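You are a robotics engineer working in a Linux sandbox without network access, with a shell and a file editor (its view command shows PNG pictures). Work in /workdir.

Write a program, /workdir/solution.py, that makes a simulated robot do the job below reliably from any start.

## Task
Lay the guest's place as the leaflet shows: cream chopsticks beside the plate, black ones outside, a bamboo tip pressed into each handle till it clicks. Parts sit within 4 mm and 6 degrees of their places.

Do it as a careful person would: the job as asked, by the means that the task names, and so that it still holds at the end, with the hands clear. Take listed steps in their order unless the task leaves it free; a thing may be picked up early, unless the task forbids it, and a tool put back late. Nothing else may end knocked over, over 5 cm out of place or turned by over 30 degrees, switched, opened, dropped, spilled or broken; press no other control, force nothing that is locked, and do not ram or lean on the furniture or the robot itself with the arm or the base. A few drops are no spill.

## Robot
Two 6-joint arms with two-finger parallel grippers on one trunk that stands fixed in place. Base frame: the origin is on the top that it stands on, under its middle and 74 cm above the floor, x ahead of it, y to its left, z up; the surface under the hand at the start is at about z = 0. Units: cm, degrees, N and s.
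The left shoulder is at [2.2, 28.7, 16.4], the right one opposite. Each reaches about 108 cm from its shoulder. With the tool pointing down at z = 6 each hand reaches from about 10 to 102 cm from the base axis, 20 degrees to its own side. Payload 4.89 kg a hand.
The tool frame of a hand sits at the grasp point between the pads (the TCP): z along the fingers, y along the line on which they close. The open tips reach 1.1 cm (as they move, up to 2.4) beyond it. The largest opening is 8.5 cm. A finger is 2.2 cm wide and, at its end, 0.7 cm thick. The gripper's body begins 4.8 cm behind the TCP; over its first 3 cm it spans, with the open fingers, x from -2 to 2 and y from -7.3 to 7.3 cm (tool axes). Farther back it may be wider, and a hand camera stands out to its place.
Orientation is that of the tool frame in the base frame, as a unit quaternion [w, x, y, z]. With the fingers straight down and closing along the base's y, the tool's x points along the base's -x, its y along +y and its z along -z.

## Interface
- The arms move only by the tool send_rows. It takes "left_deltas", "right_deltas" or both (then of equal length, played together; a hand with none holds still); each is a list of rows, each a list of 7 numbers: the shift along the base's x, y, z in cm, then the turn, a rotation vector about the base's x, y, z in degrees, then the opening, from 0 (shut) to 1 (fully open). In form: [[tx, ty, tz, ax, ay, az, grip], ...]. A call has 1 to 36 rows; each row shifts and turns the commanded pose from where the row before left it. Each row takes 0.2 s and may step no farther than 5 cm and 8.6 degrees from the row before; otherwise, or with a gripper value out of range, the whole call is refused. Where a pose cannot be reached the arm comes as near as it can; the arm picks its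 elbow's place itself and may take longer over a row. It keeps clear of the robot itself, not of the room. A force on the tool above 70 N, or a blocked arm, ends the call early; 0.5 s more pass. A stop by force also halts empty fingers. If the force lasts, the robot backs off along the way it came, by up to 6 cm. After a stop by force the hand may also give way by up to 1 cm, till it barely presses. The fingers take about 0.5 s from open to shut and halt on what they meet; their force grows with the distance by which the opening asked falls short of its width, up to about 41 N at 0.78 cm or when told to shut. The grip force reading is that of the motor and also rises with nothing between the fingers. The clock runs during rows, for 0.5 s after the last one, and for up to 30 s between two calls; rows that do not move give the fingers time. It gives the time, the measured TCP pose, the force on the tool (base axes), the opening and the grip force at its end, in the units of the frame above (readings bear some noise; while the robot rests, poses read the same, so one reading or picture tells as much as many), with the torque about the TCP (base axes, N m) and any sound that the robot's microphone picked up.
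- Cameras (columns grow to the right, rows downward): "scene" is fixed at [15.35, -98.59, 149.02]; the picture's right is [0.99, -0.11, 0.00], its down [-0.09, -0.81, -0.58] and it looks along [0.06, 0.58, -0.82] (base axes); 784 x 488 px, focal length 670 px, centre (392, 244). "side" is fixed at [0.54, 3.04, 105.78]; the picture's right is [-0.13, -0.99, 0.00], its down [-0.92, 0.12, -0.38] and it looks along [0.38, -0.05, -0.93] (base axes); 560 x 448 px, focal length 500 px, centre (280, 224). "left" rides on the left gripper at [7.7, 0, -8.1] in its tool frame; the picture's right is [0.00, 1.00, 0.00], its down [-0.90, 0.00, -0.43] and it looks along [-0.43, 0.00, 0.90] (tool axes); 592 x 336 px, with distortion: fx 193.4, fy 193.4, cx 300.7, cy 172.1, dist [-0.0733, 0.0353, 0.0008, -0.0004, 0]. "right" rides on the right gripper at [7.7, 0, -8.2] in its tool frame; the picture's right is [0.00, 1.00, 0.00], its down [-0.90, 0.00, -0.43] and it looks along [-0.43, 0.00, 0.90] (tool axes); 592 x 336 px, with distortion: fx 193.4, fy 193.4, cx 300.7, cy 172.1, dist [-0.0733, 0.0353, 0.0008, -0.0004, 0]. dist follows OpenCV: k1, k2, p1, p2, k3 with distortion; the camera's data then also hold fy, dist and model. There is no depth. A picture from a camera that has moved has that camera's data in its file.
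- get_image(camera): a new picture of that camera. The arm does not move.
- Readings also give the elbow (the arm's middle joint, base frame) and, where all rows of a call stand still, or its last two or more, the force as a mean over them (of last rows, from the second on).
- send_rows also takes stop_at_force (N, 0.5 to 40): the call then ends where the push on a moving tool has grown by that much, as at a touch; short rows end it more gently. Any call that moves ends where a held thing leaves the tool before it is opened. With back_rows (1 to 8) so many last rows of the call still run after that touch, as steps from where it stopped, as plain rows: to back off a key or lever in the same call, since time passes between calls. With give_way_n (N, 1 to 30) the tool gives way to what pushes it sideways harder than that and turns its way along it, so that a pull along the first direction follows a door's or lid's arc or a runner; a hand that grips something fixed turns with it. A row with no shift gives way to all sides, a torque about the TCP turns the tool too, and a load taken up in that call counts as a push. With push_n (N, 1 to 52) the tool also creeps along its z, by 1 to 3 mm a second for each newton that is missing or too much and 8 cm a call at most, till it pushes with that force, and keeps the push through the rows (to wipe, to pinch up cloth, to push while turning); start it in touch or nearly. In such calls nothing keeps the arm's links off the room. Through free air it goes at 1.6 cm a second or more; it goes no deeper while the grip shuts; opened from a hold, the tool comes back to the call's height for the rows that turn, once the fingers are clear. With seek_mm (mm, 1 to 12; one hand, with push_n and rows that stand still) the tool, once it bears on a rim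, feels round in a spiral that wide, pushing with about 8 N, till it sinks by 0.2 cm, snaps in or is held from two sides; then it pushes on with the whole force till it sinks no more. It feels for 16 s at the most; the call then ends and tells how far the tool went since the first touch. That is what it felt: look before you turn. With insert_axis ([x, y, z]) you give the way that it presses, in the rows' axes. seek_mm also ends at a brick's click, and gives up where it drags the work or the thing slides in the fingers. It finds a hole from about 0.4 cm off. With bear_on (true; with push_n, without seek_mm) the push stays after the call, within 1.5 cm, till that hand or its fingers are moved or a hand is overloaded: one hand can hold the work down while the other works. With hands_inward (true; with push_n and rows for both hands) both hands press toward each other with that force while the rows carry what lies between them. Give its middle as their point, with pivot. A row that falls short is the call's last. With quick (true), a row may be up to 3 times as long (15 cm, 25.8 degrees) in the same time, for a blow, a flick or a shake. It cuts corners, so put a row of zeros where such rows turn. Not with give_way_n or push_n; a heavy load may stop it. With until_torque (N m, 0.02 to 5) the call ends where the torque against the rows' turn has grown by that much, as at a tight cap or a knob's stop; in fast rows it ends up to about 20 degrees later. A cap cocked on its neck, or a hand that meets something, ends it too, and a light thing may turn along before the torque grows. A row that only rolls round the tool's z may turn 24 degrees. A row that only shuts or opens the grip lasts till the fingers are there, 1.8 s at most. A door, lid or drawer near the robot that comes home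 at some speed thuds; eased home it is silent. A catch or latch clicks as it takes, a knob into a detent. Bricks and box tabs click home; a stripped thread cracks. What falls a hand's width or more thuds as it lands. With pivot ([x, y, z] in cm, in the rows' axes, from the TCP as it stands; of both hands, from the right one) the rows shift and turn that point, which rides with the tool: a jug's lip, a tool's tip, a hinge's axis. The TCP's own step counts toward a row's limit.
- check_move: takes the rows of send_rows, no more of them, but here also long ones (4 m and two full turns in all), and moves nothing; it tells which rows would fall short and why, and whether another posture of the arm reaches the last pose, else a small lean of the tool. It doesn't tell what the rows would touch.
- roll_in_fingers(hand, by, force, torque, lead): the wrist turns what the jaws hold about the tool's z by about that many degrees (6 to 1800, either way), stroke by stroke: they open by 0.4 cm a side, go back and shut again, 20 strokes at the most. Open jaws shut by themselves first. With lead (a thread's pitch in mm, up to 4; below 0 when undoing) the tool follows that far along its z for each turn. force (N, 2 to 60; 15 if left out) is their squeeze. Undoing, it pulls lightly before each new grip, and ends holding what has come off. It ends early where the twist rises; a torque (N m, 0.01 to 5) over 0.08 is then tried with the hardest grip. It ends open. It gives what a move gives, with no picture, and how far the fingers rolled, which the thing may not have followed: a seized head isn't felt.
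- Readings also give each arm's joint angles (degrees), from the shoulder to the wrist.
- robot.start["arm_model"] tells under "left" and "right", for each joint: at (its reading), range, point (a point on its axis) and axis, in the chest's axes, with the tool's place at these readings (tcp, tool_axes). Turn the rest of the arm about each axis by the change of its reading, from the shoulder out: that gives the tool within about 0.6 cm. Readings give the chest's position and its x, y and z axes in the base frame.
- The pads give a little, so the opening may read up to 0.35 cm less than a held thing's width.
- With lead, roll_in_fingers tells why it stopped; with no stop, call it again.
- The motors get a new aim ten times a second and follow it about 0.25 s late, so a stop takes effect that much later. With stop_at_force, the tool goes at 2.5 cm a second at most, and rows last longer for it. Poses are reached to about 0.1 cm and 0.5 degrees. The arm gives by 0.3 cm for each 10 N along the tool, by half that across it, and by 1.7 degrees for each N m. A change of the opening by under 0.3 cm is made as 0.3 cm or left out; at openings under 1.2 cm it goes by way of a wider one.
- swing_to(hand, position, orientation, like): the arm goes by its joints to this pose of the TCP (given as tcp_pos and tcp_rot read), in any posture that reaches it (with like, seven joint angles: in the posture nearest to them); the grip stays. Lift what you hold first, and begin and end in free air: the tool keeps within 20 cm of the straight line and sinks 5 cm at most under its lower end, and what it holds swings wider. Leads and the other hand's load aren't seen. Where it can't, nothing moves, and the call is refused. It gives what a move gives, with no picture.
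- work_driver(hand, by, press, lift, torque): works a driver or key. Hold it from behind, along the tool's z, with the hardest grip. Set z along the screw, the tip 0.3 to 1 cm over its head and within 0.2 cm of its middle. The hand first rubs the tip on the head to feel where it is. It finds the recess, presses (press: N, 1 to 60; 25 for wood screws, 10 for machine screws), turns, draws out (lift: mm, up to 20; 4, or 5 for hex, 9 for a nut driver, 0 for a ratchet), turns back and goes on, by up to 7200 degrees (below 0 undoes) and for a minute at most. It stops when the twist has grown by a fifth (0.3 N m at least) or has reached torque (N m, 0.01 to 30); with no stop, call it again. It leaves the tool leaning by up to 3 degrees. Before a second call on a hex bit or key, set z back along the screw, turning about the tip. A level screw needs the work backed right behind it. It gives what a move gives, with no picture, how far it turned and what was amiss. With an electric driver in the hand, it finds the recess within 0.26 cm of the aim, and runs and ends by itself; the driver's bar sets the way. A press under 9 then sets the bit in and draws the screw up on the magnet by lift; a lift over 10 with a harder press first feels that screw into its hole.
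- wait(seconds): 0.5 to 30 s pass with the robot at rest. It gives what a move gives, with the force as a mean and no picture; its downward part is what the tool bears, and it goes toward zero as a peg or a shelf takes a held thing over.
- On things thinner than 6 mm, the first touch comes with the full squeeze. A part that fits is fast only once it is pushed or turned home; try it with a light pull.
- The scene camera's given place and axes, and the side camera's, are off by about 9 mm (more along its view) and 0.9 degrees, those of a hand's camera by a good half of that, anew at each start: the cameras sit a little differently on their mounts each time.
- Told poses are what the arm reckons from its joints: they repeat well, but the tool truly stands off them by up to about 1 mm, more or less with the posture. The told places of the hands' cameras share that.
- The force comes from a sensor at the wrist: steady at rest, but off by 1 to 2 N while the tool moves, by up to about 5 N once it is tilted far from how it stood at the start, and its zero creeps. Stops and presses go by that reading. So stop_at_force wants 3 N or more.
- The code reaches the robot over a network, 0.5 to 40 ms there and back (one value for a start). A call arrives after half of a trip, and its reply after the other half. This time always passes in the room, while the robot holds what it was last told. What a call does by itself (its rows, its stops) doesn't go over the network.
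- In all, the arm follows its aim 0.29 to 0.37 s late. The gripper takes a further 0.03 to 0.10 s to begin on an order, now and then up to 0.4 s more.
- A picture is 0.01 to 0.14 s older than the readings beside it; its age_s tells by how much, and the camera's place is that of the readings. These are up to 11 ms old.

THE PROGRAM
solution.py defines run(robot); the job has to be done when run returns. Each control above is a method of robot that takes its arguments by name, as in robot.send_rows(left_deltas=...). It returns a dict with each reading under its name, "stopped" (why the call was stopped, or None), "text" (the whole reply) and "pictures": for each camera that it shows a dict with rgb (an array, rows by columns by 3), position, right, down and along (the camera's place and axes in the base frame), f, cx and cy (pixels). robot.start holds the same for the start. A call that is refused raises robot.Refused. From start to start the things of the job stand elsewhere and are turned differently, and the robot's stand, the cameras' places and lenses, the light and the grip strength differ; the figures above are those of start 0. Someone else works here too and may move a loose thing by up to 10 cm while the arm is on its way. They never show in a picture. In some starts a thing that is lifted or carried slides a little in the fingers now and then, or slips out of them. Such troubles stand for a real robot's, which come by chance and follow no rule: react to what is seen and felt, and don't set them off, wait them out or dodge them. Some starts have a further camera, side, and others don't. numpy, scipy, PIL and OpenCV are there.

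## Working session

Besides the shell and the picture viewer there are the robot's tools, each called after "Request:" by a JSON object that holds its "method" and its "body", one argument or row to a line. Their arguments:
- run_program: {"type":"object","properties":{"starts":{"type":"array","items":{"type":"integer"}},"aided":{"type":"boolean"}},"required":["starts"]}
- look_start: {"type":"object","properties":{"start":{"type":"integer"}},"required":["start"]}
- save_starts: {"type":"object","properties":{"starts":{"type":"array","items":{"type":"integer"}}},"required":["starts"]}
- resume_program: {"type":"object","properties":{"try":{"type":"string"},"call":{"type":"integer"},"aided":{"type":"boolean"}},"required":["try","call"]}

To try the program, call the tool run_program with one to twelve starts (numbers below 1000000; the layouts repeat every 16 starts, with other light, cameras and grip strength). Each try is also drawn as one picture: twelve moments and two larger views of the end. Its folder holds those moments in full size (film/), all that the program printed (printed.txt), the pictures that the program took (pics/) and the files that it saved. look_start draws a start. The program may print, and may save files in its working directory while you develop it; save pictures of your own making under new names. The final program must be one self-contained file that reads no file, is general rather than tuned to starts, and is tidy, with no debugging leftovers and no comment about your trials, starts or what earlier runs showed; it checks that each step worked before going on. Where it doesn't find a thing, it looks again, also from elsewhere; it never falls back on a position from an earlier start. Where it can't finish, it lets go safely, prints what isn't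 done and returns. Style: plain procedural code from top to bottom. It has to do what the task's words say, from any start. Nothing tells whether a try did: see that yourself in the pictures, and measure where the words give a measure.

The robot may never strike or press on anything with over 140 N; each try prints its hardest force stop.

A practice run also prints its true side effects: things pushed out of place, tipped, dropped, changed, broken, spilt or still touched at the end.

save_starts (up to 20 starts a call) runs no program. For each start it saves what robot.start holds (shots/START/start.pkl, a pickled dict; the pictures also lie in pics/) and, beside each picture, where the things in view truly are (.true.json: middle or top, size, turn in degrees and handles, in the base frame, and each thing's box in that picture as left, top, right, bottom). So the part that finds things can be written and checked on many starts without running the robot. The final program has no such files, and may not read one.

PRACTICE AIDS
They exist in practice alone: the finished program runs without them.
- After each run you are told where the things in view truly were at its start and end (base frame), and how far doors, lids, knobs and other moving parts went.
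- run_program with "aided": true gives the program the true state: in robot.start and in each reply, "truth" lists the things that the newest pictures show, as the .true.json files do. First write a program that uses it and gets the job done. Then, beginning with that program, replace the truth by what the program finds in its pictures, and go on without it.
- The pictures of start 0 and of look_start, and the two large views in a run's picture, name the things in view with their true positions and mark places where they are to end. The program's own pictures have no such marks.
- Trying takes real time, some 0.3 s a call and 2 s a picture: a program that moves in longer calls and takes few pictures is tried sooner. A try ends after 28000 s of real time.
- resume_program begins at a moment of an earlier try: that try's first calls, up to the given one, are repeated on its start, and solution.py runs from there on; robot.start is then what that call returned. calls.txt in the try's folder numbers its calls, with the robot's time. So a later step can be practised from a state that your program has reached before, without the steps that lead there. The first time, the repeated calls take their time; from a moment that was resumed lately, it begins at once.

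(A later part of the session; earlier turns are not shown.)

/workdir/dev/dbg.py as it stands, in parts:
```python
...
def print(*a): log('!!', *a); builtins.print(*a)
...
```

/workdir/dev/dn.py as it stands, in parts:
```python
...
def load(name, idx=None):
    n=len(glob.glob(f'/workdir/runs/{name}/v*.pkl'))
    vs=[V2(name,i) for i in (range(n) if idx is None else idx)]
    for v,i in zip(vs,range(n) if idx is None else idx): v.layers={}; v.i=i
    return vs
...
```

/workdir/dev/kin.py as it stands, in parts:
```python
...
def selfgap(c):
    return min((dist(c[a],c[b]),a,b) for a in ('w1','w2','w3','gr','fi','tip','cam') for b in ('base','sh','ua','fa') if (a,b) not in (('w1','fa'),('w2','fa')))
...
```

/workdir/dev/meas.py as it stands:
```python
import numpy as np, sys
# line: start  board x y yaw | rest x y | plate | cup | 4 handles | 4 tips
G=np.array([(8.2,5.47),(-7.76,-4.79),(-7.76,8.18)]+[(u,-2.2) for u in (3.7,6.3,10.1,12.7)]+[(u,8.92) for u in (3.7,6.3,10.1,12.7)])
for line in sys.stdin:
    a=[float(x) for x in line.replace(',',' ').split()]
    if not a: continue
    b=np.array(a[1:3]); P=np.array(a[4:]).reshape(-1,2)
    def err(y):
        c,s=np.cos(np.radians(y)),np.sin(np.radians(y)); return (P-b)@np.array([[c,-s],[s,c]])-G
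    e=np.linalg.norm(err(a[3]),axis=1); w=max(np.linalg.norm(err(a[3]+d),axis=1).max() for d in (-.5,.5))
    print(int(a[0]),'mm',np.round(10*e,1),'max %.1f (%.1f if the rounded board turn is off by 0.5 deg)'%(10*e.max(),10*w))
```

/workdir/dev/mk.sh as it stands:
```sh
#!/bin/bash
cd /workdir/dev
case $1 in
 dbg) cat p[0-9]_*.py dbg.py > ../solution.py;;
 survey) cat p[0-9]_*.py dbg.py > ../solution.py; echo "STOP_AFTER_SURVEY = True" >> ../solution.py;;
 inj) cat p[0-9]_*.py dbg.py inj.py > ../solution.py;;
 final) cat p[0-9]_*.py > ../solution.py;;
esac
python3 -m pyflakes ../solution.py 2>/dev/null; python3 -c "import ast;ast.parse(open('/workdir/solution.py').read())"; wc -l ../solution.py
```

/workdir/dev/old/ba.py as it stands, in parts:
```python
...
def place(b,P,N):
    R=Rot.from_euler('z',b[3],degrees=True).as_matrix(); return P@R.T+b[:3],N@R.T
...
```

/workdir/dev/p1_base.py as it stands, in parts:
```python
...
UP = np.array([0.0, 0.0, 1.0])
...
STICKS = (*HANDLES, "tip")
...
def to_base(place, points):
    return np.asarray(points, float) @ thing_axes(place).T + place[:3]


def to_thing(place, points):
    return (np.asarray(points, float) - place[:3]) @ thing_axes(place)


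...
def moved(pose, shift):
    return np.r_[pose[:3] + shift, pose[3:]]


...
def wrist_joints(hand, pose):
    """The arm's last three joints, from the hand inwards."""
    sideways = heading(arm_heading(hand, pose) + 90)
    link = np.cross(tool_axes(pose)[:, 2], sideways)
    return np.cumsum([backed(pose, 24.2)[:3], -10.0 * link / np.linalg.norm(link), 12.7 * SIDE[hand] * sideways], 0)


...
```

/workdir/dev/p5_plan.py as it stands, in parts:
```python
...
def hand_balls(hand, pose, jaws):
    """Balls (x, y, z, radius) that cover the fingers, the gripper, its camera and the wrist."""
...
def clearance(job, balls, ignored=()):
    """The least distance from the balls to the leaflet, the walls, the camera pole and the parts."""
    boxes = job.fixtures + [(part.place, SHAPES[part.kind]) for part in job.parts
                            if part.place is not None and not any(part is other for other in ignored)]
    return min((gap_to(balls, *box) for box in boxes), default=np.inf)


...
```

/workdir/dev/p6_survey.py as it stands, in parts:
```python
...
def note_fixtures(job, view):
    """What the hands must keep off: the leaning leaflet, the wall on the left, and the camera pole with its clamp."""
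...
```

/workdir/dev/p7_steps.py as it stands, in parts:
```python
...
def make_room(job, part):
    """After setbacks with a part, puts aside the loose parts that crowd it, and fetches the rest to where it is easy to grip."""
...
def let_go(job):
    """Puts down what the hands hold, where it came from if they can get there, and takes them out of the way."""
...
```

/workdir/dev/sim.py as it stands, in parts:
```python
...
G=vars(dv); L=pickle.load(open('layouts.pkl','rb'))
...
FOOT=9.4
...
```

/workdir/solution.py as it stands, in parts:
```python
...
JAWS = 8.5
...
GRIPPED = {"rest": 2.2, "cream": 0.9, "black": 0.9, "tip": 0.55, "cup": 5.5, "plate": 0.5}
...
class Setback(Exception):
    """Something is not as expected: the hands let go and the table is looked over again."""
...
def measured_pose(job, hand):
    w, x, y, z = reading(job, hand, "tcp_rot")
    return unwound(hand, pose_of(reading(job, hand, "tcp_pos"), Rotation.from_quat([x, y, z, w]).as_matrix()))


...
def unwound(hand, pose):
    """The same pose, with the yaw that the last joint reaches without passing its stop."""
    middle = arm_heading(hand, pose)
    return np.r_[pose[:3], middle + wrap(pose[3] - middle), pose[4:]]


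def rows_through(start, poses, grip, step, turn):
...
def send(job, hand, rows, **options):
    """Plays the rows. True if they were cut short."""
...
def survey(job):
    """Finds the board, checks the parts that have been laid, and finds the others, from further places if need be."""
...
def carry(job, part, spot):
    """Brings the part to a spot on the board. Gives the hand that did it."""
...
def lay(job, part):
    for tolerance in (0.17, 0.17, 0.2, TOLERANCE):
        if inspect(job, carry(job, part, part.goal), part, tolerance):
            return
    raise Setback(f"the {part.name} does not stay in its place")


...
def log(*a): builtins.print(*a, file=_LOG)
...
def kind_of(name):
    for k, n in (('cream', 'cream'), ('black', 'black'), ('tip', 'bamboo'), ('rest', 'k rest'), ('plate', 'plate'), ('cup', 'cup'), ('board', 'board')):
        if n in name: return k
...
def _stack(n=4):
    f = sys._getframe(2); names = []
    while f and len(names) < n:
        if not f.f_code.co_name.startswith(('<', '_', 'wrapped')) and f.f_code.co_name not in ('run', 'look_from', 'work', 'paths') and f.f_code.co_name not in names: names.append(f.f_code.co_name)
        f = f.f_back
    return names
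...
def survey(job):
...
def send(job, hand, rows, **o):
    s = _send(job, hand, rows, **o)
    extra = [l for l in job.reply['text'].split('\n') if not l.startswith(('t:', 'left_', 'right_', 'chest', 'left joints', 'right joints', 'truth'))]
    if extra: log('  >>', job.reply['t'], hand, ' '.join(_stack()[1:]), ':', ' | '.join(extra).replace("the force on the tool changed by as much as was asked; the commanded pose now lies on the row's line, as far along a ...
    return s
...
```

```bash
cd /workdir/dev; cat > sim2.py <<'E'
"""planner-only dry run over random layouts"""
import sim
from sim import *
def new_job(n):
    rng=np.random.default_rng(n); U=rng.uniform
    job=_nj(0); T=L[0]
    dx=5*rng.integers(2); y=5*rng.integers(-1,2)+U(2.5,4.6); turned=n%2
    job.board=np.array([(U(25,31.5) if n%4==3 else U(30,33)) if turned else dx+U(30,33),y,1,U(-180,180) if turned else U(-96,-84),0])
    if turned and n%4==1: dx=5
    foot=np.array([dx+U(58.5,61.5)-FOOT,y,0,U(-4,4),0]); G['find_leaflet']=lambda v,b:foot; note_fixtures(job,None)
    old={k:np.array([*t['centre'][:2],0,t['yaw'],0.]) for t in T for k in ('china','chopstick tray') if k in t['name']}
    new={'china':np.array([U(30.5,37.5)+dx*U(0,1),y+U(32,37),0,U(-97,-83),0]),'chopstick tray':np.array([dx+U(30.5,33.2),y-U(31,34),0,U(-94,-86),0])}
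    for p in job.parts:
        k='chopstick tray' if p.kind in STICKS else 'china'
        p.place=np.r_[to_base(new[k],to_thing(old[k],p.place[:3])),p.place[3]+new[k][3]-old[k][3],0]
    return job
_nj=sim.new_job
def one(n):
    job=new_job(n); out=[]
    for _ in range(14):
        try:
            let_go(job)
            for part in job.parts:
                if part.done: continue
                try:
                    if part.setbacks: make_room(job,part)
                    if not part.clicked: (G['join'] if part.kind=='tip' else G['lay'])(job,part)
                except Setback: part.setbacks+=1; raise
                part.done=True
            break
        except Setback as e: out.append(f'{part.name}: {e}'[:60])
    ok=all(p.done for p in job.parts)
    return n,ok,f'{n} {"ok" if ok else "FAIL"} board {job.board[[0,1,3]].round()} rest0 {new_job(n).parts[0].place[[0,1,3]].round()} {len(out)} {sorted(set(out))} {job.notes[:2]}',bool(out or job.notes)
if __name__=='__main__':
    with mp.Pool(2) as p:
        R=[]
        for r in p.imap(one,range(int(sys.argv[1]),int(sys.argv[2]))):
            R.append(r[1])
            if r[3]: print(r[2][:260],flush=True)
    print(sum(R),'of',len(R))
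E
time python3 sim2.py 100 160
```

```text
155 FAIL board [27. -1. 52.] rest0 [ 21.  37. -92.] 14 ['plate: the left hand has no clear way'] ['go? left let_go [ 12. -19.  11. -58.   0.  52.]', 'go? left let_go [ 10. -20.  13. -58.   0.  52.]']
59 of 60
real	4m13.443s
user	8m20.534s
sys	0m1.174s
```

```bash
cd /workdir/dev; cat > t56.py <<'E'
from sim2 import *
import sim2
job=sim2.new_job(155); let_go(job)
try:
    for part in job.parts: (G['join'] if part.kind=='tip' else G['lay'])(job,part); part.done=True
except Setback as e:
    print([f.name for f in traceback.extract_tb(e.__traceback__)], job.aim, job.load['left'] and job.load['left'].part.name)
    a=job.aim['left']
    for h in (0,2,4,6,10,15,22,30):
        p=moved(a,h*UP); r=arm('left',p)
        print(h,r is not None and (round(kin.selfgap(r[1])[0],1),kin.selfgap(r[1])[1:]),'clear %.1f'%clearance(job,hand_balls('left',p,1.6)), wrist_joints('left',p).round().tolist())
E
python3 t56.py; sed -n 1,60p kin.py | grep -n "def \|pole" 
```

```text
['<module>', 'lay', 'inspect', 'look_from', 'travel'] {'left': array([ 16.93, -15.59,   6.69, -58.33,   0.  ,  52.  ]), 'right': array([ 30., -62.,  30.,   0.,   0.,   0.])} None
0 (np.float64(5.6), ('gr', 'fa')) clear 3.0 [[1.0, -26.0, 22.0], [-0.0, -17.0, 26.0], [12.0, -15.0, 26.0]]
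2 (np.float64(5.6), ('gr', 'fa')) clear 4.1 [[1.0, -26.0, 24.0], [-0.0, -17.0, 28.0], [12.0, -15.0, 28.0]]
4 (np.float64(5.6), ('gr', 'fa')) clear 5.3 [[1.0, -26.0, 26.0], [-0.0, -17.0, 30.0], [12.0, -15.0, 30.0]]
6 (np.float64(5.6), ('gr', 'fa')) clear 6.5 [[1.0, -26.0, 28.0], [-0.0, -17.0, 32.0], [12.0, -15.0, 32.0]]
10 (np.float64(5.6), ('gr', 'fa')) clear 8.2 [[1.0, -26.0, 32.0], [-0.0, -17.0, 36.0], [12.0, -15.0, 36.0]]
15 (np.float64(5.6), ('gr', 'fa')) clear 8.2 [[1.0, -26.0, 37.0], [-0.0, -17.0, 41.0], [12.0, -15.0, 41.0]]
22 (np.float64(5.6), ('gr', 'fa')) clear 8.2 [[1.0, -26.0, 44.0], [-0.0, -17.0, 48.0], [12.0, -15.0, 48.0]]
30 (np.float64(5.6), ('gr', 'fa')) clear 8.2 [[1.0, -26.0, 52.0], [-0.0, -17.0, 56.0], [12.0, -15.0, 56.0]]
4:def rz(a): c,s=np.cos(np.radians(a)),np.sin(np.radians(a)); return np.array([[c,-s,0],[s,c,0],[0,0,1]])
5:def ry(a): c,s=np.cos(np.radians(a)),np.sin(np.radians(a)); return np.array([[c,0,s],[0,1,0],[-s,0,c]])
6:def rx(a): c,s=np.cos(np.radians(a)),np.sin(np.radians(a)); return np.array([[1,0,0],[0,c,-s],[0,s,c]])
7:def ori(yaw,tilt=0,lean=0): return rz(yaw)@ry(tilt)@rx(lean)@DOWN
8:def ik(h,p,R,flip=1):
34:def dist(c1,c2):
37:def selfgap(c):
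39:def gap(c,d): return min((dist(c[a],d[b]),a,b) for a in c for b in d)
```

```bash
cd /workdir/dev; ./mk.sh final; python3 - <<'E'
import ast,re,collections
src=open('/workdir/solution.py').read(); t=ast.parse(src)
uses=collections.Counter(n.id for n in ast.walk(t) if isinstance(n,ast.Name) and isinstance(n.ctx,ast.Load))
tops=[]
for n in t.body:
    if isinstance(n,(ast.FunctionDef,ast.ClassDef)): tops.append(n.name)
    elif isinstance(n,ast.Assign): tops+=[x.id for tg in n.targets for x in ast.walk(tg) if isinstance(x,ast.Name)]
    elif isinstance(n,(ast.Import,ast.ImportFrom)): tops+=[a.asname or a.name for a in n.names]
print('unused top-level:',[x for x in tops if not uses[x]]); print('dups',[k for k,v in collections.Counter(tops).items() if v>1])
for f in ast.walk(t):
    if isinstance(f,ast.FunctionDef):
        loads={n.id for n in ast.walk(f) if isinstance(n,ast.Name) and isinstance(n.ctx,ast.Load)}
        stores={n.id for n in ast.walk(f) if isinstance(n,ast.Name) and isinstance(n.ctx,ast.Store)}|{a.arg for a in f.args.args}
        if stores-loads-{'_'}: print(f.name,stores-loads-{'_'})
print('longest line',max(map(len,src.split('\n'))), 'prints',len(re.findall(r'print\(',src)), 'truth' in src, 'open(' in src)
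E
cp ../solution.py bak/final_042.py; md5sum ../solution.py
```

```text
1294 ../solution.py
unused top-level: ['run']
dups []
longest line 142 prints 2 False False
8604454a7df9bf9561f6a5e7fb47135c  ../solution.py
```

Request:
{"method": "run_program", "body": {
  "starts": [4000,5121,6242,7363,8484,9605,10726,11847]
}}

```text
start 4000: the program ran to its end; ended at 629 s after 437 calls; force stops 0; side effects: none; picture: runs/042_start4000/film.png
truly, at the start (base frame, cm): lacquer place board middle [30.2, 3.4, 0.7], turned -86.0 degrees; chopstick rest middle [26.2, 43.2, 1.4], turned -93.0 degrees; bone plate middle [43.0, 39.0, 1.7], turned -93.0 degrees; handleless cup middle [30.4, 32.0, 3.1], turned -93.0 degrees; cream chopstick handle middle [25.9, -22.2, 2.2], turned -87.0 degrees; cream chopstick handle middle [26.2, -27.2, 2.2], turned -87.0 degrees; black chopstick handle middle [26.4, -32.2, 2.2], turned -87.0 degrees; black chopstick handle middle [26.7, -37.2, 2.2], turned -87.0 degrees; bamboo tip middle [41.0, -21.5, 2.0], turned -87.0 degrees; bamboo tip middle [41.3, -26.5, 2.0], turned -87.0 degrees; bamboo tip middle [41.5, -31.4, 2.0], turned -87.0 degrees; bamboo tip middle [41.8, -36.5, 2.0], turned -87.0 degrees; place setting leaflet middle [58.6, 3.5, 13.3], turned -90.0 degrees; china tray middle [37.0, 39.4, 0.7], turned -93.0 degrees
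truly, at the end (base frame, cm): lacquer place board middle [30.2, 3.4, 0.7], turned -86.0 degrees; chopstick rest middle [36.3, -4.4, 1.9], turned -86.0 degrees; bone plate middle [24.9, 10.9, 2.2], turned -16.0 degrees; handleless cup middle [37.7, 11.9, 3.6], turned -89.0 degrees; cream chopstick handle middle [28.2, -0.4, 2.0], turned -86.0 degrees; cream chopstick handle middle [28.5, -3.0, 2.0], turned -86.0 degrees; black chopstick handle middle [28.7, -6.8, 2.0], turned -86.0 degrees; black chopstick handle middle [28.9, -9.5, 2.0], turned -86.0 degrees; bamboo tip middle [39.3, 0.4, 2.8], turned -84.0 degrees; bamboo tip middle [39.6, -2.2, 2.8], turned -84.0 degrees; bamboo tip middle [39.8, -6.0, 2.8], turned -87.0 degrees; bamboo tip middle [40.0, -8.7, 2.8], turned -84.0 degrees; china tray middle [37.0, 39.4, 0.7], turned -93.0 degrees; red napkin middle [51.5, -83.8, 2.3], its own corners [[47.6, -81.2, 0.1], [51.3, -93.6, 0.1], [55.9, -82.3, 3.9], [54.9, -72.1, 0.4]], 18% lying open; chopstick tray middle [32.2, -29.3, 1.1], turned -87.0 degrees
The place is laid.

start 5121: the program ran to its end; ended at 812 s after 527 calls; force stops 0; side effects: none; picture: runs/042_start5121/film.png
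truly, at the start (base frame, cm): lacquer place board middle [30.3, -0.5, 0.7], turned -13.0 degrees; chopstick rest middle [28.5, 39.3, 1.4], turned -97.0 degrees; bone plate middle [45.0, 34.1, 1.7], turned -97.0 degrees; handleless cup middle [32.0, 27.8, 3.1], turned -97.0 degrees; cream chopstick handle middle [30.0, -24.7, 2.2], turned -89.0 degrees; cream chopstick handle middle [30.1, -29.7, 2.2], turned -89.0 degrees; black chopstick handle middle [30.3, -34.7, 2.2], turned -89.0 degrees; black chopstick handle middle [30.4, -39.7, 2.2], turned -89.0 degrees; bamboo tip middle [45.1, -24.4, 2.0], turned -88.0 degrees; bamboo tip middle [45.2, -29.4, 2.0], turned -88.0 degrees; bamboo tip middle [45.3, -34.3, 2.0], turned -89.0 degrees; bamboo tip middle [45.5, -39.4, 2.0], turned -88.0 degrees; place setting leaflet middle [64.0, -3.4, 13.3], turned -89.0 degrees; china tray middle [39.0, 34.8, 0.7], turned -97.0 degrees; chopstick tray middle [36.1, -32.1, 1.1], turned -89.0 degrees
truly, at the end (base frame, cm): lacquer place board middle [30.3, -0.3, 0.7], turned -13.0 degrees; chopstick rest middle [39.6, 3.1, 1.9], turned -14.0 degrees; bone plate middle [21.7, -3.3, 2.2], turned -45.0 degrees; handleless cup middle [24.7, 9.4, 3.6], turned -108.0 degrees; cream chopstick handle middle [33.5, -3.3, 2.0], turned -13.0 degrees; cream chopstick handle middle [36.0, -3.9, 2.0], turned -13.0 degrees; black chopstick handle middle [39.7, -4.7, 2.0], turned -13.0 degrees; black chopstick handle middle [42.3, -5.3, 2.0], turned -13.0 degrees; bamboo tip middle [36.1, 7.5, 2.8], turned -12.0 degrees; bamboo tip middle [38.5, 7.0, 2.8], turned -12.0 degrees; bamboo tip middle [42.3, 6.1, 2.8], turned -15.0 degrees; bamboo tip middle [44.8, 5.5, 2.8], turned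 -11.0 degrees; china tray middle [39.0, 34.8, 0.7], turned -97.0 degrees; chopstick tray middle [36.1, -32.1, 1.1], turned -89.0 degrees
Setback: the right hand did not arrive (stopped in row 6 (right hand): the held thing left the tool; the commanded pose is now the measured one).
The place is laid.

start 6242: the program ran to its end; ended at 651 s after 458 calls; force stops 0; side effects: none; picture: runs/042_start6242/film.png
truly, at the start (base frame, cm): lacquer place board middle [37.6, 9.5, 0.7], turned -90.0 degrees; chopstick rest middle [25.4, 44.8, 1.4], turned -88.0 degrees; bone plate middle [42.5, 42.2, 1.7], turned -88.0 degrees; handleless cup middle [30.6, 34.0, 3.1], turned -88.0 degrees; cream chopstick handle middle [30.8, -14.9, 2.2], turned -91.0 degrees; cream chopstick handle middle [30.7, -19.9, 2.2], turned -91.0 degrees; black chopstick handle middle [30.6, -24.9, 2.2], turned -91.0 degrees; black chopstick handle middle [30.5, -29.9, 2.2], turned -91.0 degrees; bamboo tip middle [45.9, -15.3, 2.0], turned -91.0 degrees; bamboo tip middle [45.8, -20.3, 2.0], turned -91.0 degrees; bamboo tip middle [45.7, -25.2, 2.0], turned -91.0 degrees; bamboo tip middle [45.6, -30.3, 2.0], turned -91.0 degrees; place setting leaflet middle [65.3, 11.0, 13.3], turned -93.0 degrees; chopstick tray middle [36.6, -22.5, 1.1], turned -91.0 degrees; china tray middle [36.5, 42.0, 0.7], turned -88.0 degrees
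truly, at the end (base frame, cm): lacquer place board middle [37.6, 9.5, 0.7], turned -90.0 degrees; chopstick rest middle [43.1, 1.3, 1.9], turned -90.0 degrees; bone plate middle [32.8, 17.3, 2.2], turned -114.0 degrees; handleless cup middle [45.6, 17.3, 3.6], turned -91.0 degrees; cream chopstick handle middle [35.5, 5.8, 2.0], turned -90.0 degrees; cream chopstick handle middle [35.4, 3.1, 2.0], turned -90.0 degrees; black chopstick handle middle [35.5, -0.7, 2.0], turned -90.0 degrees; black chopstick handle middle [35.6, -3.3, 2.0], turned -90.0 degrees; bamboo tip middle [46.6, 5.8, 2.8], turned -88.0 degrees; bamboo tip middle [46.5, 3.1, 2.8], turned -88.0 degrees; bamboo tip middle [46.7, -0.6, 2.8], turned -92.0 degrees; bamboo tip middle [46.7, -3.2, 2.8], turned -88.0 degrees; china tray middle [36.5, 42.0, 0.7], turned -88.0 degrees; red napkin middle [56.5, -78.8, 2.3], its own corners [[52.6, -76.2, 0.1], [56.3, -88.6, 0.1], [60.9, -77.3, 3.9], [59.9, -67.1, 0.4]], 18% lying open
The place is laid.

start 7363: the program ran to its end; ended at 631 s after 453 calls; force stops 0; side effects: none; picture: runs/042_start7363/film.png
truly, at the start (base frame, cm): lacquer place board middle [32.2, 3.7, 0.7], turned -91.0 degrees; chopstick rest middle [24.0, 40.5, 1.4], turned -84.0 degrees; bone plate middle [41.2, 39.0, 1.7], turned -84.0 degrees; handleless cup middle [29.9, 30.0, 3.1], turned -84.0 degrees; cream chopstick handle middle [24.8, -21.7, 2.2], turned -90.0 degrees; cream chopstick handle middle [24.8, -26.7, 2.2], turned -90.0 degrees; black chopstick handle middle [24.9, -31.7, 2.2], turned -90.0 degrees; black chopstick handle middle [24.9, -36.7, 2.2], turned -90.0 degrees; bamboo tip middle [39.9, -21.6, 2.0], turned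 -89.0 degrees; bamboo tip middle [39.9, -26.6, 2.0], turned -89.0 degrees; bamboo tip middle [40.0, -31.5, 2.0], turned -90.0 degrees; bamboo tip middle [40.0, -36.6, 2.0], turned -89.0 degrees; place setting leaflet middle [60.8, -0.2, 13.3], turned -89.0 degrees; chopstick tray middle [30.8, -29.1, 1.1], turned -90.0 degrees; china tray middle [35.2, 38.4, 0.7], turned -84.0 degrees
truly, at the end (base frame, cm): lacquer place board middle [32.2, 3.7, 0.7], turned -91.0 degrees; chopstick rest middle [37.6, -4.6, 1.9], turned -91.0 degrees; bone plate middle [27.7, 11.7, 2.2], turned -13.0 degrees; handleless cup middle [40.6, 11.3, 3.6], turned -82.0 degrees; cream chopstick handle middle [30.0, 0.1, 2.0], turned -92.0 degrees; cream chopstick handle middle [29.8, -2.6, 2.0], turned -92.0 degrees; black chopstick handle middle [29.9, -6.2, 2.0], turned -93.0 degrees; black chopstick handle middle [29.8, -8.9, 2.0], turned -92.0 degrees; bamboo tip middle [41.1, -0.3, 2.8], turned -90.0 degrees; bamboo tip middle [41.0, -2.9, 2.8], turned -90.0 degrees; bamboo tip middle [41.0, -6.7, 2.8], turned -94.0 degrees; bamboo tip middle [40.9, -9.2, 2.8], turned -90.0 degrees; china tray middle [35.2, 38.4, 0.7], turned -84.0 degrees; red napkin middle [51.5, -83.9, 2.3], its own corners [[47.6, -81.2, 0.1], [51.3, -93.6, 0.1], [55.8, -82.3, 3.9], [54.8, -72.1, 0.4]], 18% lying open; chopstick tray middle [30.8, -29.1, 1.1], turned -90.0 degrees
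The place is laid.

start 8484: the program ran to its end; ended at 714 s after 524 calls; force stops 0; side effects: none; picture: runs/042_start8484/film.png
truly, at the start (base frame, cm): lacquer place board middle [31.0, 4.3, 0.7], turned -92.0 degrees; chopstick rest middle [23.6, 42.5, 1.4], turned -91.0 degrees; bone plate middle [40.6, 39.0, 1.7], turned -91.0 degrees; handleless cup middle [28.3, 31.4, 3.1], turned -91.0 degrees; cream chopstick handle middle [26.3, -20.2, 2.2], turned -92.0 degrees; cream chopstick handle middle [26.2, -25.2, 2.2], turned -92.0 degrees; black chopstick handle middle [26.0, -30.2, 2.2], turned -92.0 degrees; black chopstick handle middle [25.8, -35.2, 2.2], turned -92.0 degrees; bamboo tip middle [41.4, -20.8, 2.0], turned -92.0 degrees; bamboo tip middle [41.2, -25.8, 2.0], turned -92.0 degrees; bamboo tip middle [41.1, -30.7, 2.0], turned -92.0 degrees; bamboo tip middle [40.9, -35.8, 2.0], turned -92.0 degrees; place setting leaflet middle [61.1, -0.7, 13.3], turned -90.0 degrees; chopstick tray middle [32.0, -27.9, 1.1], turned -92.0 degrees; china tray middle [34.6, 39.1, 0.7], turned -91.0 degrees
truly, at the end (base frame, cm): lacquer place board middle [31.0, 4.3, 0.7], turned -92.0 degrees; chopstick rest middle [36.2, -4.2, 1.9], turned -92.0 degrees; bone plate middle [26.6, 12.2, 2.2], turned -24.0 degrees; handleless cup middle [39.4, 11.7, 3.6], turned -97.0 degrees; cream chopstick handle middle [28.7, 0.7, 2.0], turned -92.0 degrees; cream chopstick handle middle [28.6, -2.0, 2.0], turned -92.0 degrees; black chopstick handle middle [28.5, -5.8, 2.0], turned -92.0 degrees; black chopstick handle middle [28.3, -8.4, 2.0], turned -92.0 degrees; bamboo tip middle [39.8, 0.2, 2.8], turned -91.0 degrees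; bamboo tip middle [39.7, -2.4, 2.8], turned -91.0 degrees; bamboo tip middle [39.6, -6.3, 2.8], turned -94.0 degrees; bamboo tip middle [39.4, -8.9, 2.8], turned -91.0 degrees; china tray middle [34.6, 39.1, 0.7], turned -91.0 degrees; red napkin middle [51.5, -83.9, 2.3], its own corners [[47.6, -81.2, 0.1], [51.3, -93.6, 0.1], [55.8, -82.3, 3.9], [54.8, -72.1, 0.4]], 18% lying open
Setback: the right hand did not arrive (stopped in row 4 (right hand): the held thing left the tool; the commanded pose is now the measured one).
The place is laid.

start 9605: the program ran to its end; ended at 675 s after 456 calls; force stops 0; side effects: none; picture: runs/042_start9605/film.png
truly, at the start (base frame, cm): lacquer place board middle [33.0, 2.5, 0.7], turned -91.0 degrees; chopstick rest middle [20.5, 37.2, 1.4], turned -87.0 degrees; bone plate middle [37.6, 34.9, 1.7], turned -87.0 degrees; handleless cup middle [25.9, 26.5, 3.1], turned -87.0 degrees; cream chopstick handle middle [27.2, -21.0, 2.2], turned -90.0 degrees; cream chopstick handle middle [27.2, -26.0, 2.2], turned -90.0 degrees; black chopstick handle middle [27.2, -31.0, 2.2], turned -90.0 degrees; black chopstick handle middle [27.2, -36.0, 2.2], turned -90.0 degrees; bamboo tip middle [42.3, -21.0, 2.0], turned -90.0 degrees; bamboo tip middle [42.3, -26.0, 2.0], turned -90.0 degrees; bamboo tip middle [42.3, -30.9, 2.0], turned -90.0 degrees; bamboo tip middle [42.3, -36.0, 2.0], turned -90.0 degrees; place setting leaflet middle [61.0, 1.5, 13.3], turned -90.0 degrees; chopstick tray middle [33.1, -28.5, 1.1], turned -90.0 degrees
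truly, at the end (base frame, cm): lacquer place board middle [33.0, 2.3, 0.7], turned -90.0 degrees; chopstick rest middle [38.5, -6.0, 1.9], turned -90.0 degrees; bone plate middle [28.3, 10.0, 2.2], turned -20.0 degrees; handleless cup middle [41.3, 10.0, 3.6], turned -90.0 degrees; cream chopstick handle middle [30.9, -1.4, 2.0], turned -91.0 degrees; cream chopstick handle middle [30.9, -4.1, 2.0], turned -90.0 degrees; black chopstick handle middle [30.7, -7.9, 2.0], turned -90.0 degrees; black chopstick handle middle [30.8, -10.4, 2.0], turned -90.0 degrees; bamboo tip middle [42.1, -1.6, 2.8], turned -89.0 degrees; bamboo tip middle [42.0, -4.1, 2.8], turned -89.0 degrees; bamboo tip middle [41.8, -8.0, 2.7], turned -92.0 degrees; bamboo tip middle [41.9, -10.5, 2.8], turned -89.0 degrees; china tray middle [31.6, 34.6, 0.7], turned -87.0 degrees; red napkin middle [51.5, -83.8, 2.3], its own corners [[47.6, -81.2, 0.1], [51.3, -93.6, 0.1], [55.9, -82.3, 3.9], [54.9, -72.1, 0.4]], 18% lying open; chopstick tray middle [33.1, -28.5, 1.1], turned -90.0 degrees
The place is laid.

start 10726: the program ran to its end; ended at 743 s after 504 calls; force stops 0; side effects: none; picture: runs/042_start10726/film.png
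truly, at the start (base frame, cm): lacquer place board middle [37.2, 3.3, 0.7], turned -94.0 degrees; chopstick rest middle [25.7, 41.5, 1.4], turned -88.0 degrees; bone plate middle [42.8, 39.1, 1.7], turned -88.0 degrees; handleless cup middle [31.0, 30.8, 3.1], turned -88.0 degrees; cream chopstick handle middle [32.1, -21.8, 2.2], turned -90.0 degrees; cream chopstick handle middle [32.1, -26.8, 2.2], turned -90.0 degrees; black chopstick handle middle [32.1, -31.8, 2.2], turned -90.0 degrees; black chopstick handle middle [32.1, -36.8, 2.2], turned -90.0 degrees; bamboo tip middle [47.2, -21.8, 2.0], turned -90.0 degrees; bamboo tip middle [47.2, -26.8, 2.0], turned -90.0 degrees; bamboo tip middle [47.2, -31.7, 2.0], turned -90.0 degrees; bamboo tip middle [47.2, -36.8, 2.0], turned -90.0 degrees; place setting leaflet middle [63.6, 3.5, 13.3], turned -90.0 degrees; chopstick tray middle [38.0, -29.3, 1.1], turned -90.0 degrees; china tray middle [36.9, 38.8, 0.7], turned -88.0 degrees
truly, at the end (base frame, cm): lacquer place board middle [37.2, 3.3, 0.7], turned -94.0 degrees; chopstick rest middle [42.1, -5.2, 1.9], turned -94.0 degrees; bone plate middle [33.0, 11.5, 2.2], turned 57.0 degrees; handleless cup middle [45.9, 10.6, 3.6], turned -91.0 degrees; cream chopstick handle middle [34.7, -0.2, 2.0], turned -94.0 degrees; cream chopstick handle middle [34.7, -2.9, 2.0], turned -94.0 degrees; black chopstick handle middle [34.4, -6.6, 2.0], turned -94.0 degrees; black chopstick handle middle [34.1, -9.2, 2.0], turned -93.0 degrees; bamboo tip middle [45.8, -1.0, 2.8], turned -93.0 degrees; bamboo tip middle [45.8, -3.6, 2.8], turned -92.0 degrees; bamboo tip middle [45.5, -7.4, 2.8], turned -96.0 degrees; bamboo tip middle [45.2, -9.9, 2.8], turned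 -92.0 degrees; china tray middle [36.9, 38.8, 0.7], turned -88.0 degrees; red napkin middle [56.5, -83.9, 2.3], its own corners [[52.6, -81.2, 0.1], [56.3, -93.6, 0.1], [60.8, -82.3, 3.9], [59.8, -72.1, 0.4]], 18% lying open; chopstick tray middle [38.0, -29.4, 1.1], turned -90.0 degrees
The place is laid.

start 11847: the program ran to its end; ended at 682 s after 443 calls; force stops 0; side effects: none; picture: runs/042_start11847/film.png
truly, at the start (base frame, cm): lacquer place board middle [31.0, 9.2, 0.7], turned 169.0 degrees; chopstick rest middle [26.2, 46.3, 1.4], turned -94.0 degrees; bone plate middle [42.9, 41.9, 1.7], turned -94.0 degrees; handleless cup middle [30.2, 35.0, 3.1], turned -94.0 degrees; cream chopstick handle middle [30.1, -16.1, 2.2], turned -87.0 degrees; cream chopstick handle middle [30.4, -21.1, 2.2], turned -87.0 degrees; black chopstick handle middle [30.6, -26.1, 2.2], turned -87.0 degrees; black chopstick handle middle [30.9, -31.1, 2.2], turned -87.0 degrees; bamboo tip middle [45.2, -15.4, 2.0], turned -87.0 degrees; bamboo tip middle [45.5, -20.4, 2.0], turned -87.0 degrees; bamboo tip middle [45.7, -25.3, 2.0], turned -87.0 degrees; bamboo tip middle [46.0, -30.4, 2.0], turned -87.0 degrees; place setting leaflet middle [65.6, 11.0, 13.3], turned -94.0 degrees; chopstick tray middle [36.4, -23.3, 1.1], turned -87.0 degrees; china tray middle [36.9, 42.3, 0.7], turned -94.0 degrees
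truly, at the end (base frame, cm): lacquer place board middle [30.9, 9.2, 0.7], turned 168.0 degrees; chopstick rest middle [21.7, 5.4, 1.9], turned -12.0 degrees; bone plate middle [39.5, 12.3, 2.2], turned -105.0 degrees; handleless cup middle [36.8, -0.4, 3.6], turned -104.0 degrees; cream chopstick handle middle [27.7, 12.1, 2.0], turned 168.0 degrees; cream chopstick handle middle [25.2, 12.6, 2.0], turned 168.0 degrees; black chopstick handle middle [21.4, 13.4, 2.0], turned 169.0 degrees; black chopstick handle middle [18.9, 13.9, 2.0], turned 169.0 degrees; bamboo tip middle [25.4, 1.2, 2.8], turned 169.0 degrees; bamboo tip middle [22.9, 1.8, 2.8], turned 170.0 degrees; bamboo tip middle [19.2, 2.5, 2.8], turned 167.0 degrees; bamboo tip middle [16.6, 3.0, 2.8], turned -23.0 degrees; china tray middle [36.9, 42.3, 0.7], turned -94.0 degrees; red napkin middle [56.5, -78.9, 2.3], its own corners [[52.6, -76.2, 0.1], [56.3, -88.6, 0.1], [60.8, -77.3, 3.9], [59.8, -67.1, 0.4]], 18% lying open
The place is laid.
```

```bash
cd /workdir/dev; python3 meas.py <<'E' | cut -c1-78
4000 30.2 3.4 -86 36.3 -4.4 24.9 10.9 37.7 11.9 28.2 -0.4 28.5 -3.0 28.7 -6.8 28.9 -9.5 39.3 0.4 39.6 -2.2 39.8 -6.0 40.0 -8.7
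5121 30.3 -0.3 -13 39.6 3.1 21.7 -3.3 24.7 9.4 33.5 -3.3 36.0 -3.9 39.7 -4.7 42.3 -5.3 36.1 7.5 38.5 7.0 42.3 6.1 44.8 5.5
6242 37.6 9.5 -90 43.1 1.3 32.8 17.3 45.6 17.3 35.5 5.8 35.4 3.1 35.5 -0.7 35.6 -3.3 46.6 5.8 46.5 3.1 46.7 -0.6 46.7 -3.2
7363 32.2 3.7 -91 37.6 -4.6 27.7 11.7 40.6 11.3 30.0 0.1 29.8 -2.6 29.9 -6.2 29.8 -8.9 41.1 -0.3 41.0 -2.9 41.0 -6.7 40.9 -9.2
8484 31.0 4.3 -92 36.2 -4.2 26.6 12.2 39.4 11.7 28.7 0.7 28.6 -2.0 28.5 -5.8 28.3 -8.4 39.8 0.2 39.7 -2.4 39.6 -6.3 39.4 -8.9
9605 33.0 2.3 -90 38.5 -6.0 28.3 10.0 41.3 10.0 30.9 -1.4 30.9 -4.1 30.7 -7.9 30.8 -10.4 42.1 -1.6 42.0 -4.1 41.8 -8.0 41.9 -10.5
10726 37.2 3.3 -94 42.1 -5.2 33.0 11.5 45.9 10.6 34.7 -0.2 34.7 -2.9 34.4 -6.6 34.1 -9.2 45.8 -1.0 45.8 -3.6 45.5 -7.4 45.2 -9.9
11847 30.9 9.2 168 21.7 5.4 39.5 12.3 36.8 -0.4 27.7 12.1 25.2 12.6 21.4 13.4 18.9 13.9 25.4 1.2 22.9 1.8 19.2 2.5 16.6 3.0
E
cd ../runs/042_start11847/pics; ls *.png | tail -14 | tr '\n' ' '; python3 - <<'E'
import cv2,glob,numpy as np
f=sorted(glob.glob('*.png'))
ims=[cv2.imread(x) for x in (f[-3],f[-4])]
ims=[cv2.resize(cv2.convertScaleAbs(i[20:260,130:470],alpha=1.4),None,fx=2,fy=2,interpolation=cv2.INTER_CUBIC) for i in ims]
cv2.imwrite('/workdir/view/e11847.png',np.hstack(ims))
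E
for s in 5121 8484; do ls ../../042_start$s/film | tr '\n' ' '; echo; done
```

```text
4000 mm [0.7 1.  2.2 0.8 0.7 0.3 0.8 0.9 0.9 0.5 0.6] max 2.2 (3.2 if the roun
5121 mm [1.2 0.9 1.2 0.9 0.7 0.6 1.2 2.  0.6 1.5 1.2] max 2.0 (2.8 if the roun
6242 mm [0.3 0.4 1.8 1.  1.  1.4 2.2 0.8 1.  1.8 1.8] max 2.2 (3.3 if the roun
7363 mm [0.7 2.2 0.9 0.9 1.  1.8 0.6 1.5 1.5 1.6 0.5] max 2.2 (3.0 if the roun
8484 mm [1.2 1.2 0.8 0.3 0.8 1.  1.  0.9 0.9 2.  2.1] max 2.1 (3.3 if the roun
9605 mm [1.  1.1 1.3 1.  1.4 1.4 0.  2.7 1.3 2.3 1. ] max 2.7 (3.5 if the roun
10726 mm [0.6 1.3 1.3 0.6 1.5 1.  0.2 0.4 1.4 1.1 0.9] max 1.5 (2.2 if the rou
11847 mm [1.6 0.3 0.2 0.4 0.6 0.9 1.  0.5 0.2 0.8 1.2] max 1.6 (2.4 if the rou
402_left.png 412_right.png 419_left.png 433_left.png 438_left.png 453_left.png 460_left.png 463_left.png 466_left.png 469_left.png 472_left.png 475_left.png 478_left.png 482_left.png 00_0s.png 01_29s.png 02_64s.png 03_117s.png 04_150s.png 05_191s.png 06_259s.png 07_325s.png 08_414s.png 09_513s.png 10_671s.png 11_812s.png 
00_0s.png 01_27s.png 02_55s.png 03_103s.png 04_133s.png 05_172s.png 06_237s.png 07_300s.png 08_373s.png 09_466s.png 10_577s.png 11_714s.png 
```

View /workdir/view/e11847.png

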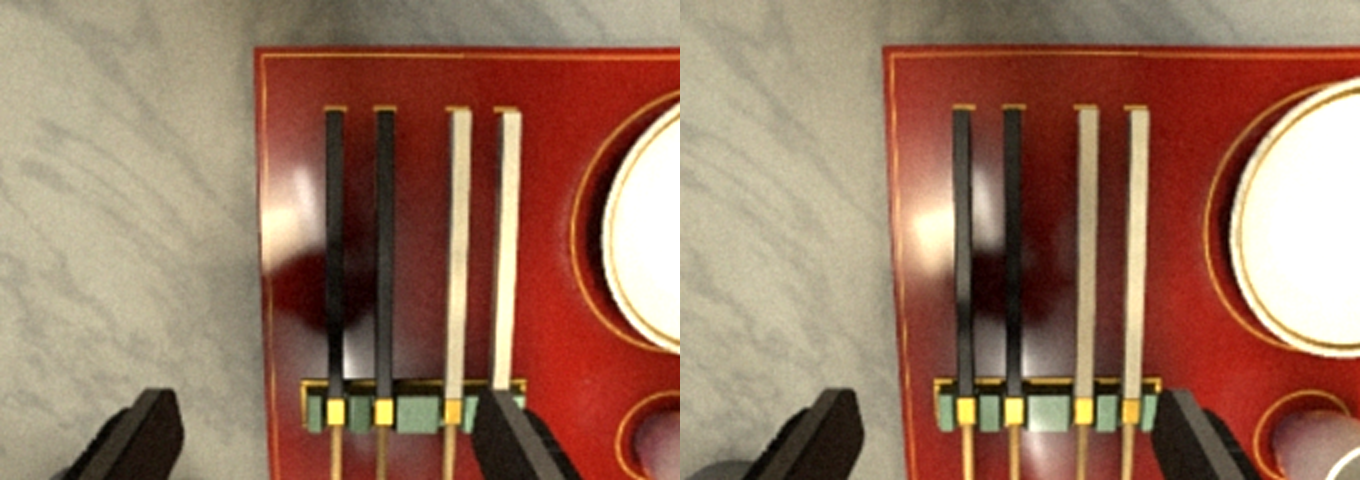

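```bash
cd /workdir/runs; python3 - <<'E'
import cv2,glob,numpy as np
f=sorted(glob.glob('042_start11847/pics/*.png'))
a=[cv2.resize(cv2.convertScaleAbs(cv2.imread(x)[200:336,230:430],alpha=1.4),None,fx=3,fy=3,interpolation=cv2.INTER_CUBIC) for x in (f[-3],f[-4])]
rows=[np.hstack(a)]
for s in ('5121','8484'):
    L=[l.split() for l in open(f'042_start{s}/calls.txt')]
    g=[(int(l[0]),float(l[1])) for l in L if l[3]=='get_image']
    print(s,g[18:26])
    f=sorted(glob.glob(f'042_start{s}/pics/*.png')); print([x.split('/')[-1] for x in f[18:30]])
cv2.imwrite('/workdir/view/e11847.png',np.vstack(rows))
E
```

```text
5121 [(65, 75.4), (68, 77.2), (75, 117.0), (89, 141.6), (92, 146.6), (95, 148.4), (98, 150.1), (101, 151.9)]
['062_right.png', '066_right.png', '069_right.png', '072_right.png', '076_right.png', '079_right.png', '088_right.png', '105_left.png', '108_left.png', '111_left.png', '115_left.png', '118_left.png']
8484 [(65, 71.2), (68, 72.9), (75, 112.3), (88, 135.9), (91, 140.8), (94, 142.5), (97, 144.1), (100, 145.7)]
['062_right.png', '066_right.png', '069_right.png', '072_right.png', '075_right.png', '079_right.png', '088_right.png', '104_left.png', '108_left.png', '111_left.png', '114_left.png', '117_left.png']
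```

View /workdir/view/e11847.png

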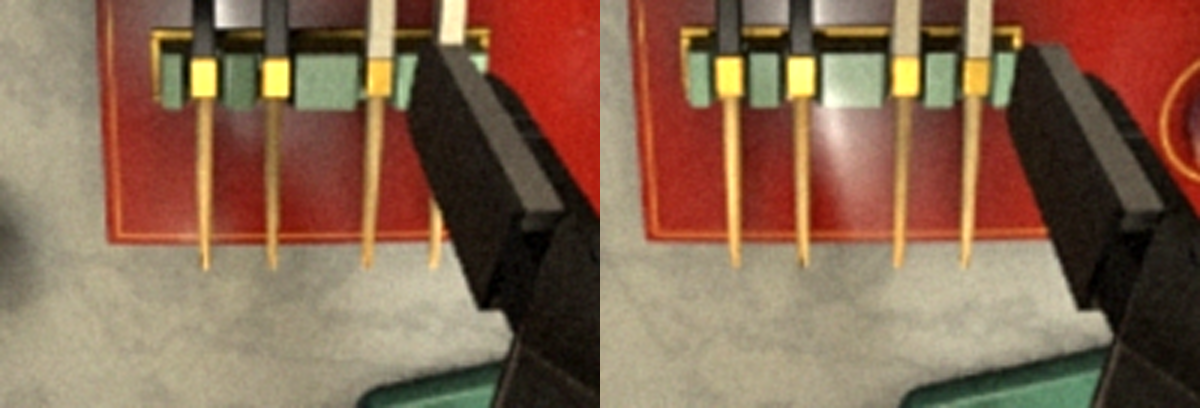

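```bash
cd /workdir/runs; python3 - <<'E'
import cv2,glob,numpy as np,json
rows=[]
for s in ('039_start211','042_start5121','042_start8484'):
    L=[l.split() for l in open(f'{s}/calls.txt')]
    print(s,[(l[0],l[1],l[3][:5]) for l in L[74:84]])
    f=sorted(glob.glob(f'{s}/pics/*.png'))
    pick=[f[20],f[24],f[25]]
    rows.append(np.hstack([cv2.resize(cv2.convertScaleAbs(cv2.imread(x)[0:300,60:540],alpha=1.4),None,fx=0.95,fy=0.95,interpolation=cv2.INTER_CUBIC) for x in pick]))
    print([x.split('/')[-1] for x in pick])
cv2.imwrite('/workdir/view/slips.png',np.vstack(rows))
E
```

```text
039_start211 [('75', '111.2', 'get_i'), ('76', '112.1', 'send_'), ('77', '116.8', 'send_'), ('78', '117.8', 'send_'), ('79', '119.3', 'send_'), ('80', '121.4', 'send_'), ('81', '121.4', 'check'), ('82', '124.3', 'send_'), ('83', '125.5', 'send_'), ('84', '125.6', 'check')]
['070_right.png', '089_right.png', '105_left.png']
042_start5121 [('75', '117.0', 'get_i'), ('76', '117.9', 'send_'), ('77', '122.8', 'send_'), ('78', '123.9', 'send_'), ('79', '125.4', 'send_'), ('80', '125.5', 'check'), ('81', '127.2', 'send_'), ('82', '129.4', 'send_'), ('83', '129.4', 'check'), ('84', '132.5', 'send_')]
['069_right.png', '088_right.png', '105_left.png']
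042_start8484 [('75', '112.3', 'get_i'), ('76', '113.2', 'send_'), ('77', '118.0', 'send_'), ('78', '119.0', 'send_'), ('79', '120.6', 'send_'), ('80', '122.6', 'send_'), ('81', '122.6', 'check'), ('82', '125.4', 'send_'), ('83', '126.6', 'send_'), ('84', '126.6', 'check')]
['069_right.png', '088_right.png', '104_left.png']
```

View /workdir/view/slips.png

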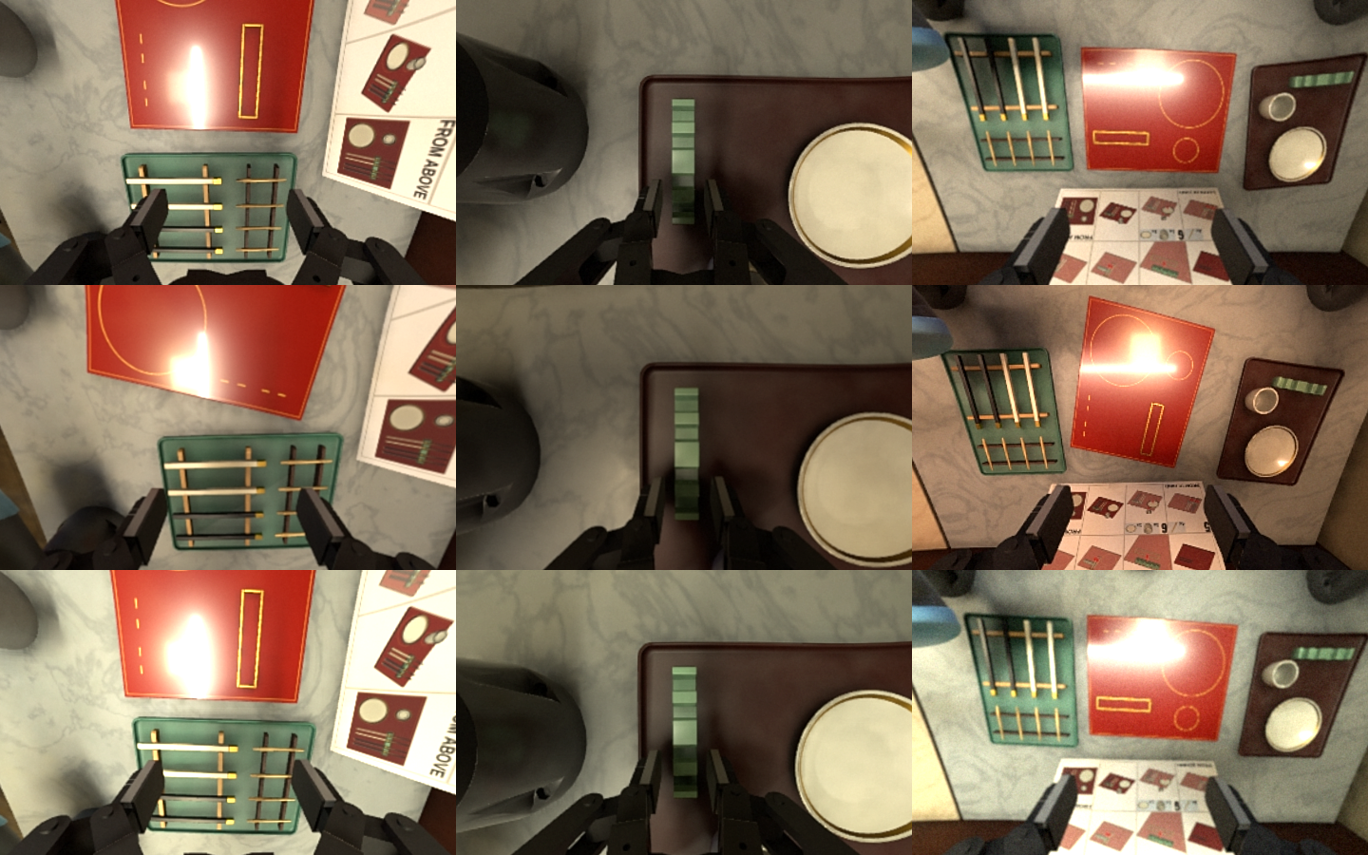

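```bash
cd /workdir/dev; cat > x60.py <<'E'

# ---- repeated injected drops of the rest (development only)
ROUNDS = 1
_go2, _DROP, _sb = go, [None], sight_board
def go(job, hand, *poses, **o):
    load = job.load[hand]
    if load and _DROP[0] is not None and o.get('step') == 2.0 and 'let_go' not in _stack(6):
        dist, _DROP[0] = _DROP[0], None
        rows = rows_through(job.aim[hand], [unwound(hand, p) for p in poses], 0.0, 2.0, 5.0)
        k = min(int(np.searchsorted(np.cumsum(np.hypot(*np.array(rows)[:, :2].T)), dist)), len(rows) - 3, 33)
        rows = rows[:k + 2]
        for r in rows[k:]: r[6] = (GRIPPED[load.part.kind] + 1.0) / JAWS
        send(job, hand, rows); job.aim[hand] = measured_pose(job, hand)
        send(job, hand, [[0.0] * 7])
        log('== DROP at', job.aim[hand], 'path', [np.round(p).tolist() for p in poses])
        raise Setback('dropped')
    return _go2(job, hand, *poses, **o)
def _rest_truth(job):
    for cam in ('scene', 'left', 'right'):
        for t in job.robot.get_image(camera=cam).get('truth') or []:
            if kind_of(t['name']) == 'rest': return t['centre'], t['yaw'], t['tilt']
def work(job):
    global sight_board
    let_go(job); survey(job)
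    rest = job.parts[0]; home = rest.place.copy(); cup = job.parts[9].place.copy()
    rng = np.random.default_rng(int(job.robot.start['pictures']['scene']['rgb'][::7, ::7].astype(int).sum()))
    for dist in rng.permutation([rng.uniform(a, b) for a, b in ((0, 5), (5, 10), (10, 16), (16, 28))]):
        _DROP[0], rest.setbacks, notes, seen = dist, 0, [], None
        for n in range(6):
            try:
                if n:
                    let_go(job); seen = seen or _rest_truth(job); survey(job)
                try:
                    if rest.setbacks: make_room(job, rest)
                    lay(job, rest); break
                except Setback: rest.setbacks += 1; raise
            except Setback as e: notes.append(str(e)[:22]); log('!! Setback', e)
        else:
            print('FAILED %.0f' % dist, seen, notes[1:]); raise Stop
        print('ok %.0f' % dist, seen, notes[1:])
        if np.hypot(*(job.parts[9].place - cup)[:2]) > 1.5: raise Stop
        sight_board = lambda *a: None
        rest.setbacks = 0
        try: carry(job, rest, (*to_thing(job.board, home[:3]), home[3] - job.board[3], 0))
        except Setback as e: print('no return', e); raise Stop
        sight_board = _sb; job.covered = set(); let_go(job)
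    raise Stop
def _verdict(job): pass
E
./mk.sh dbg; cat x60.py >> ../solution.py
```

```text
1419 ../solution.py
```

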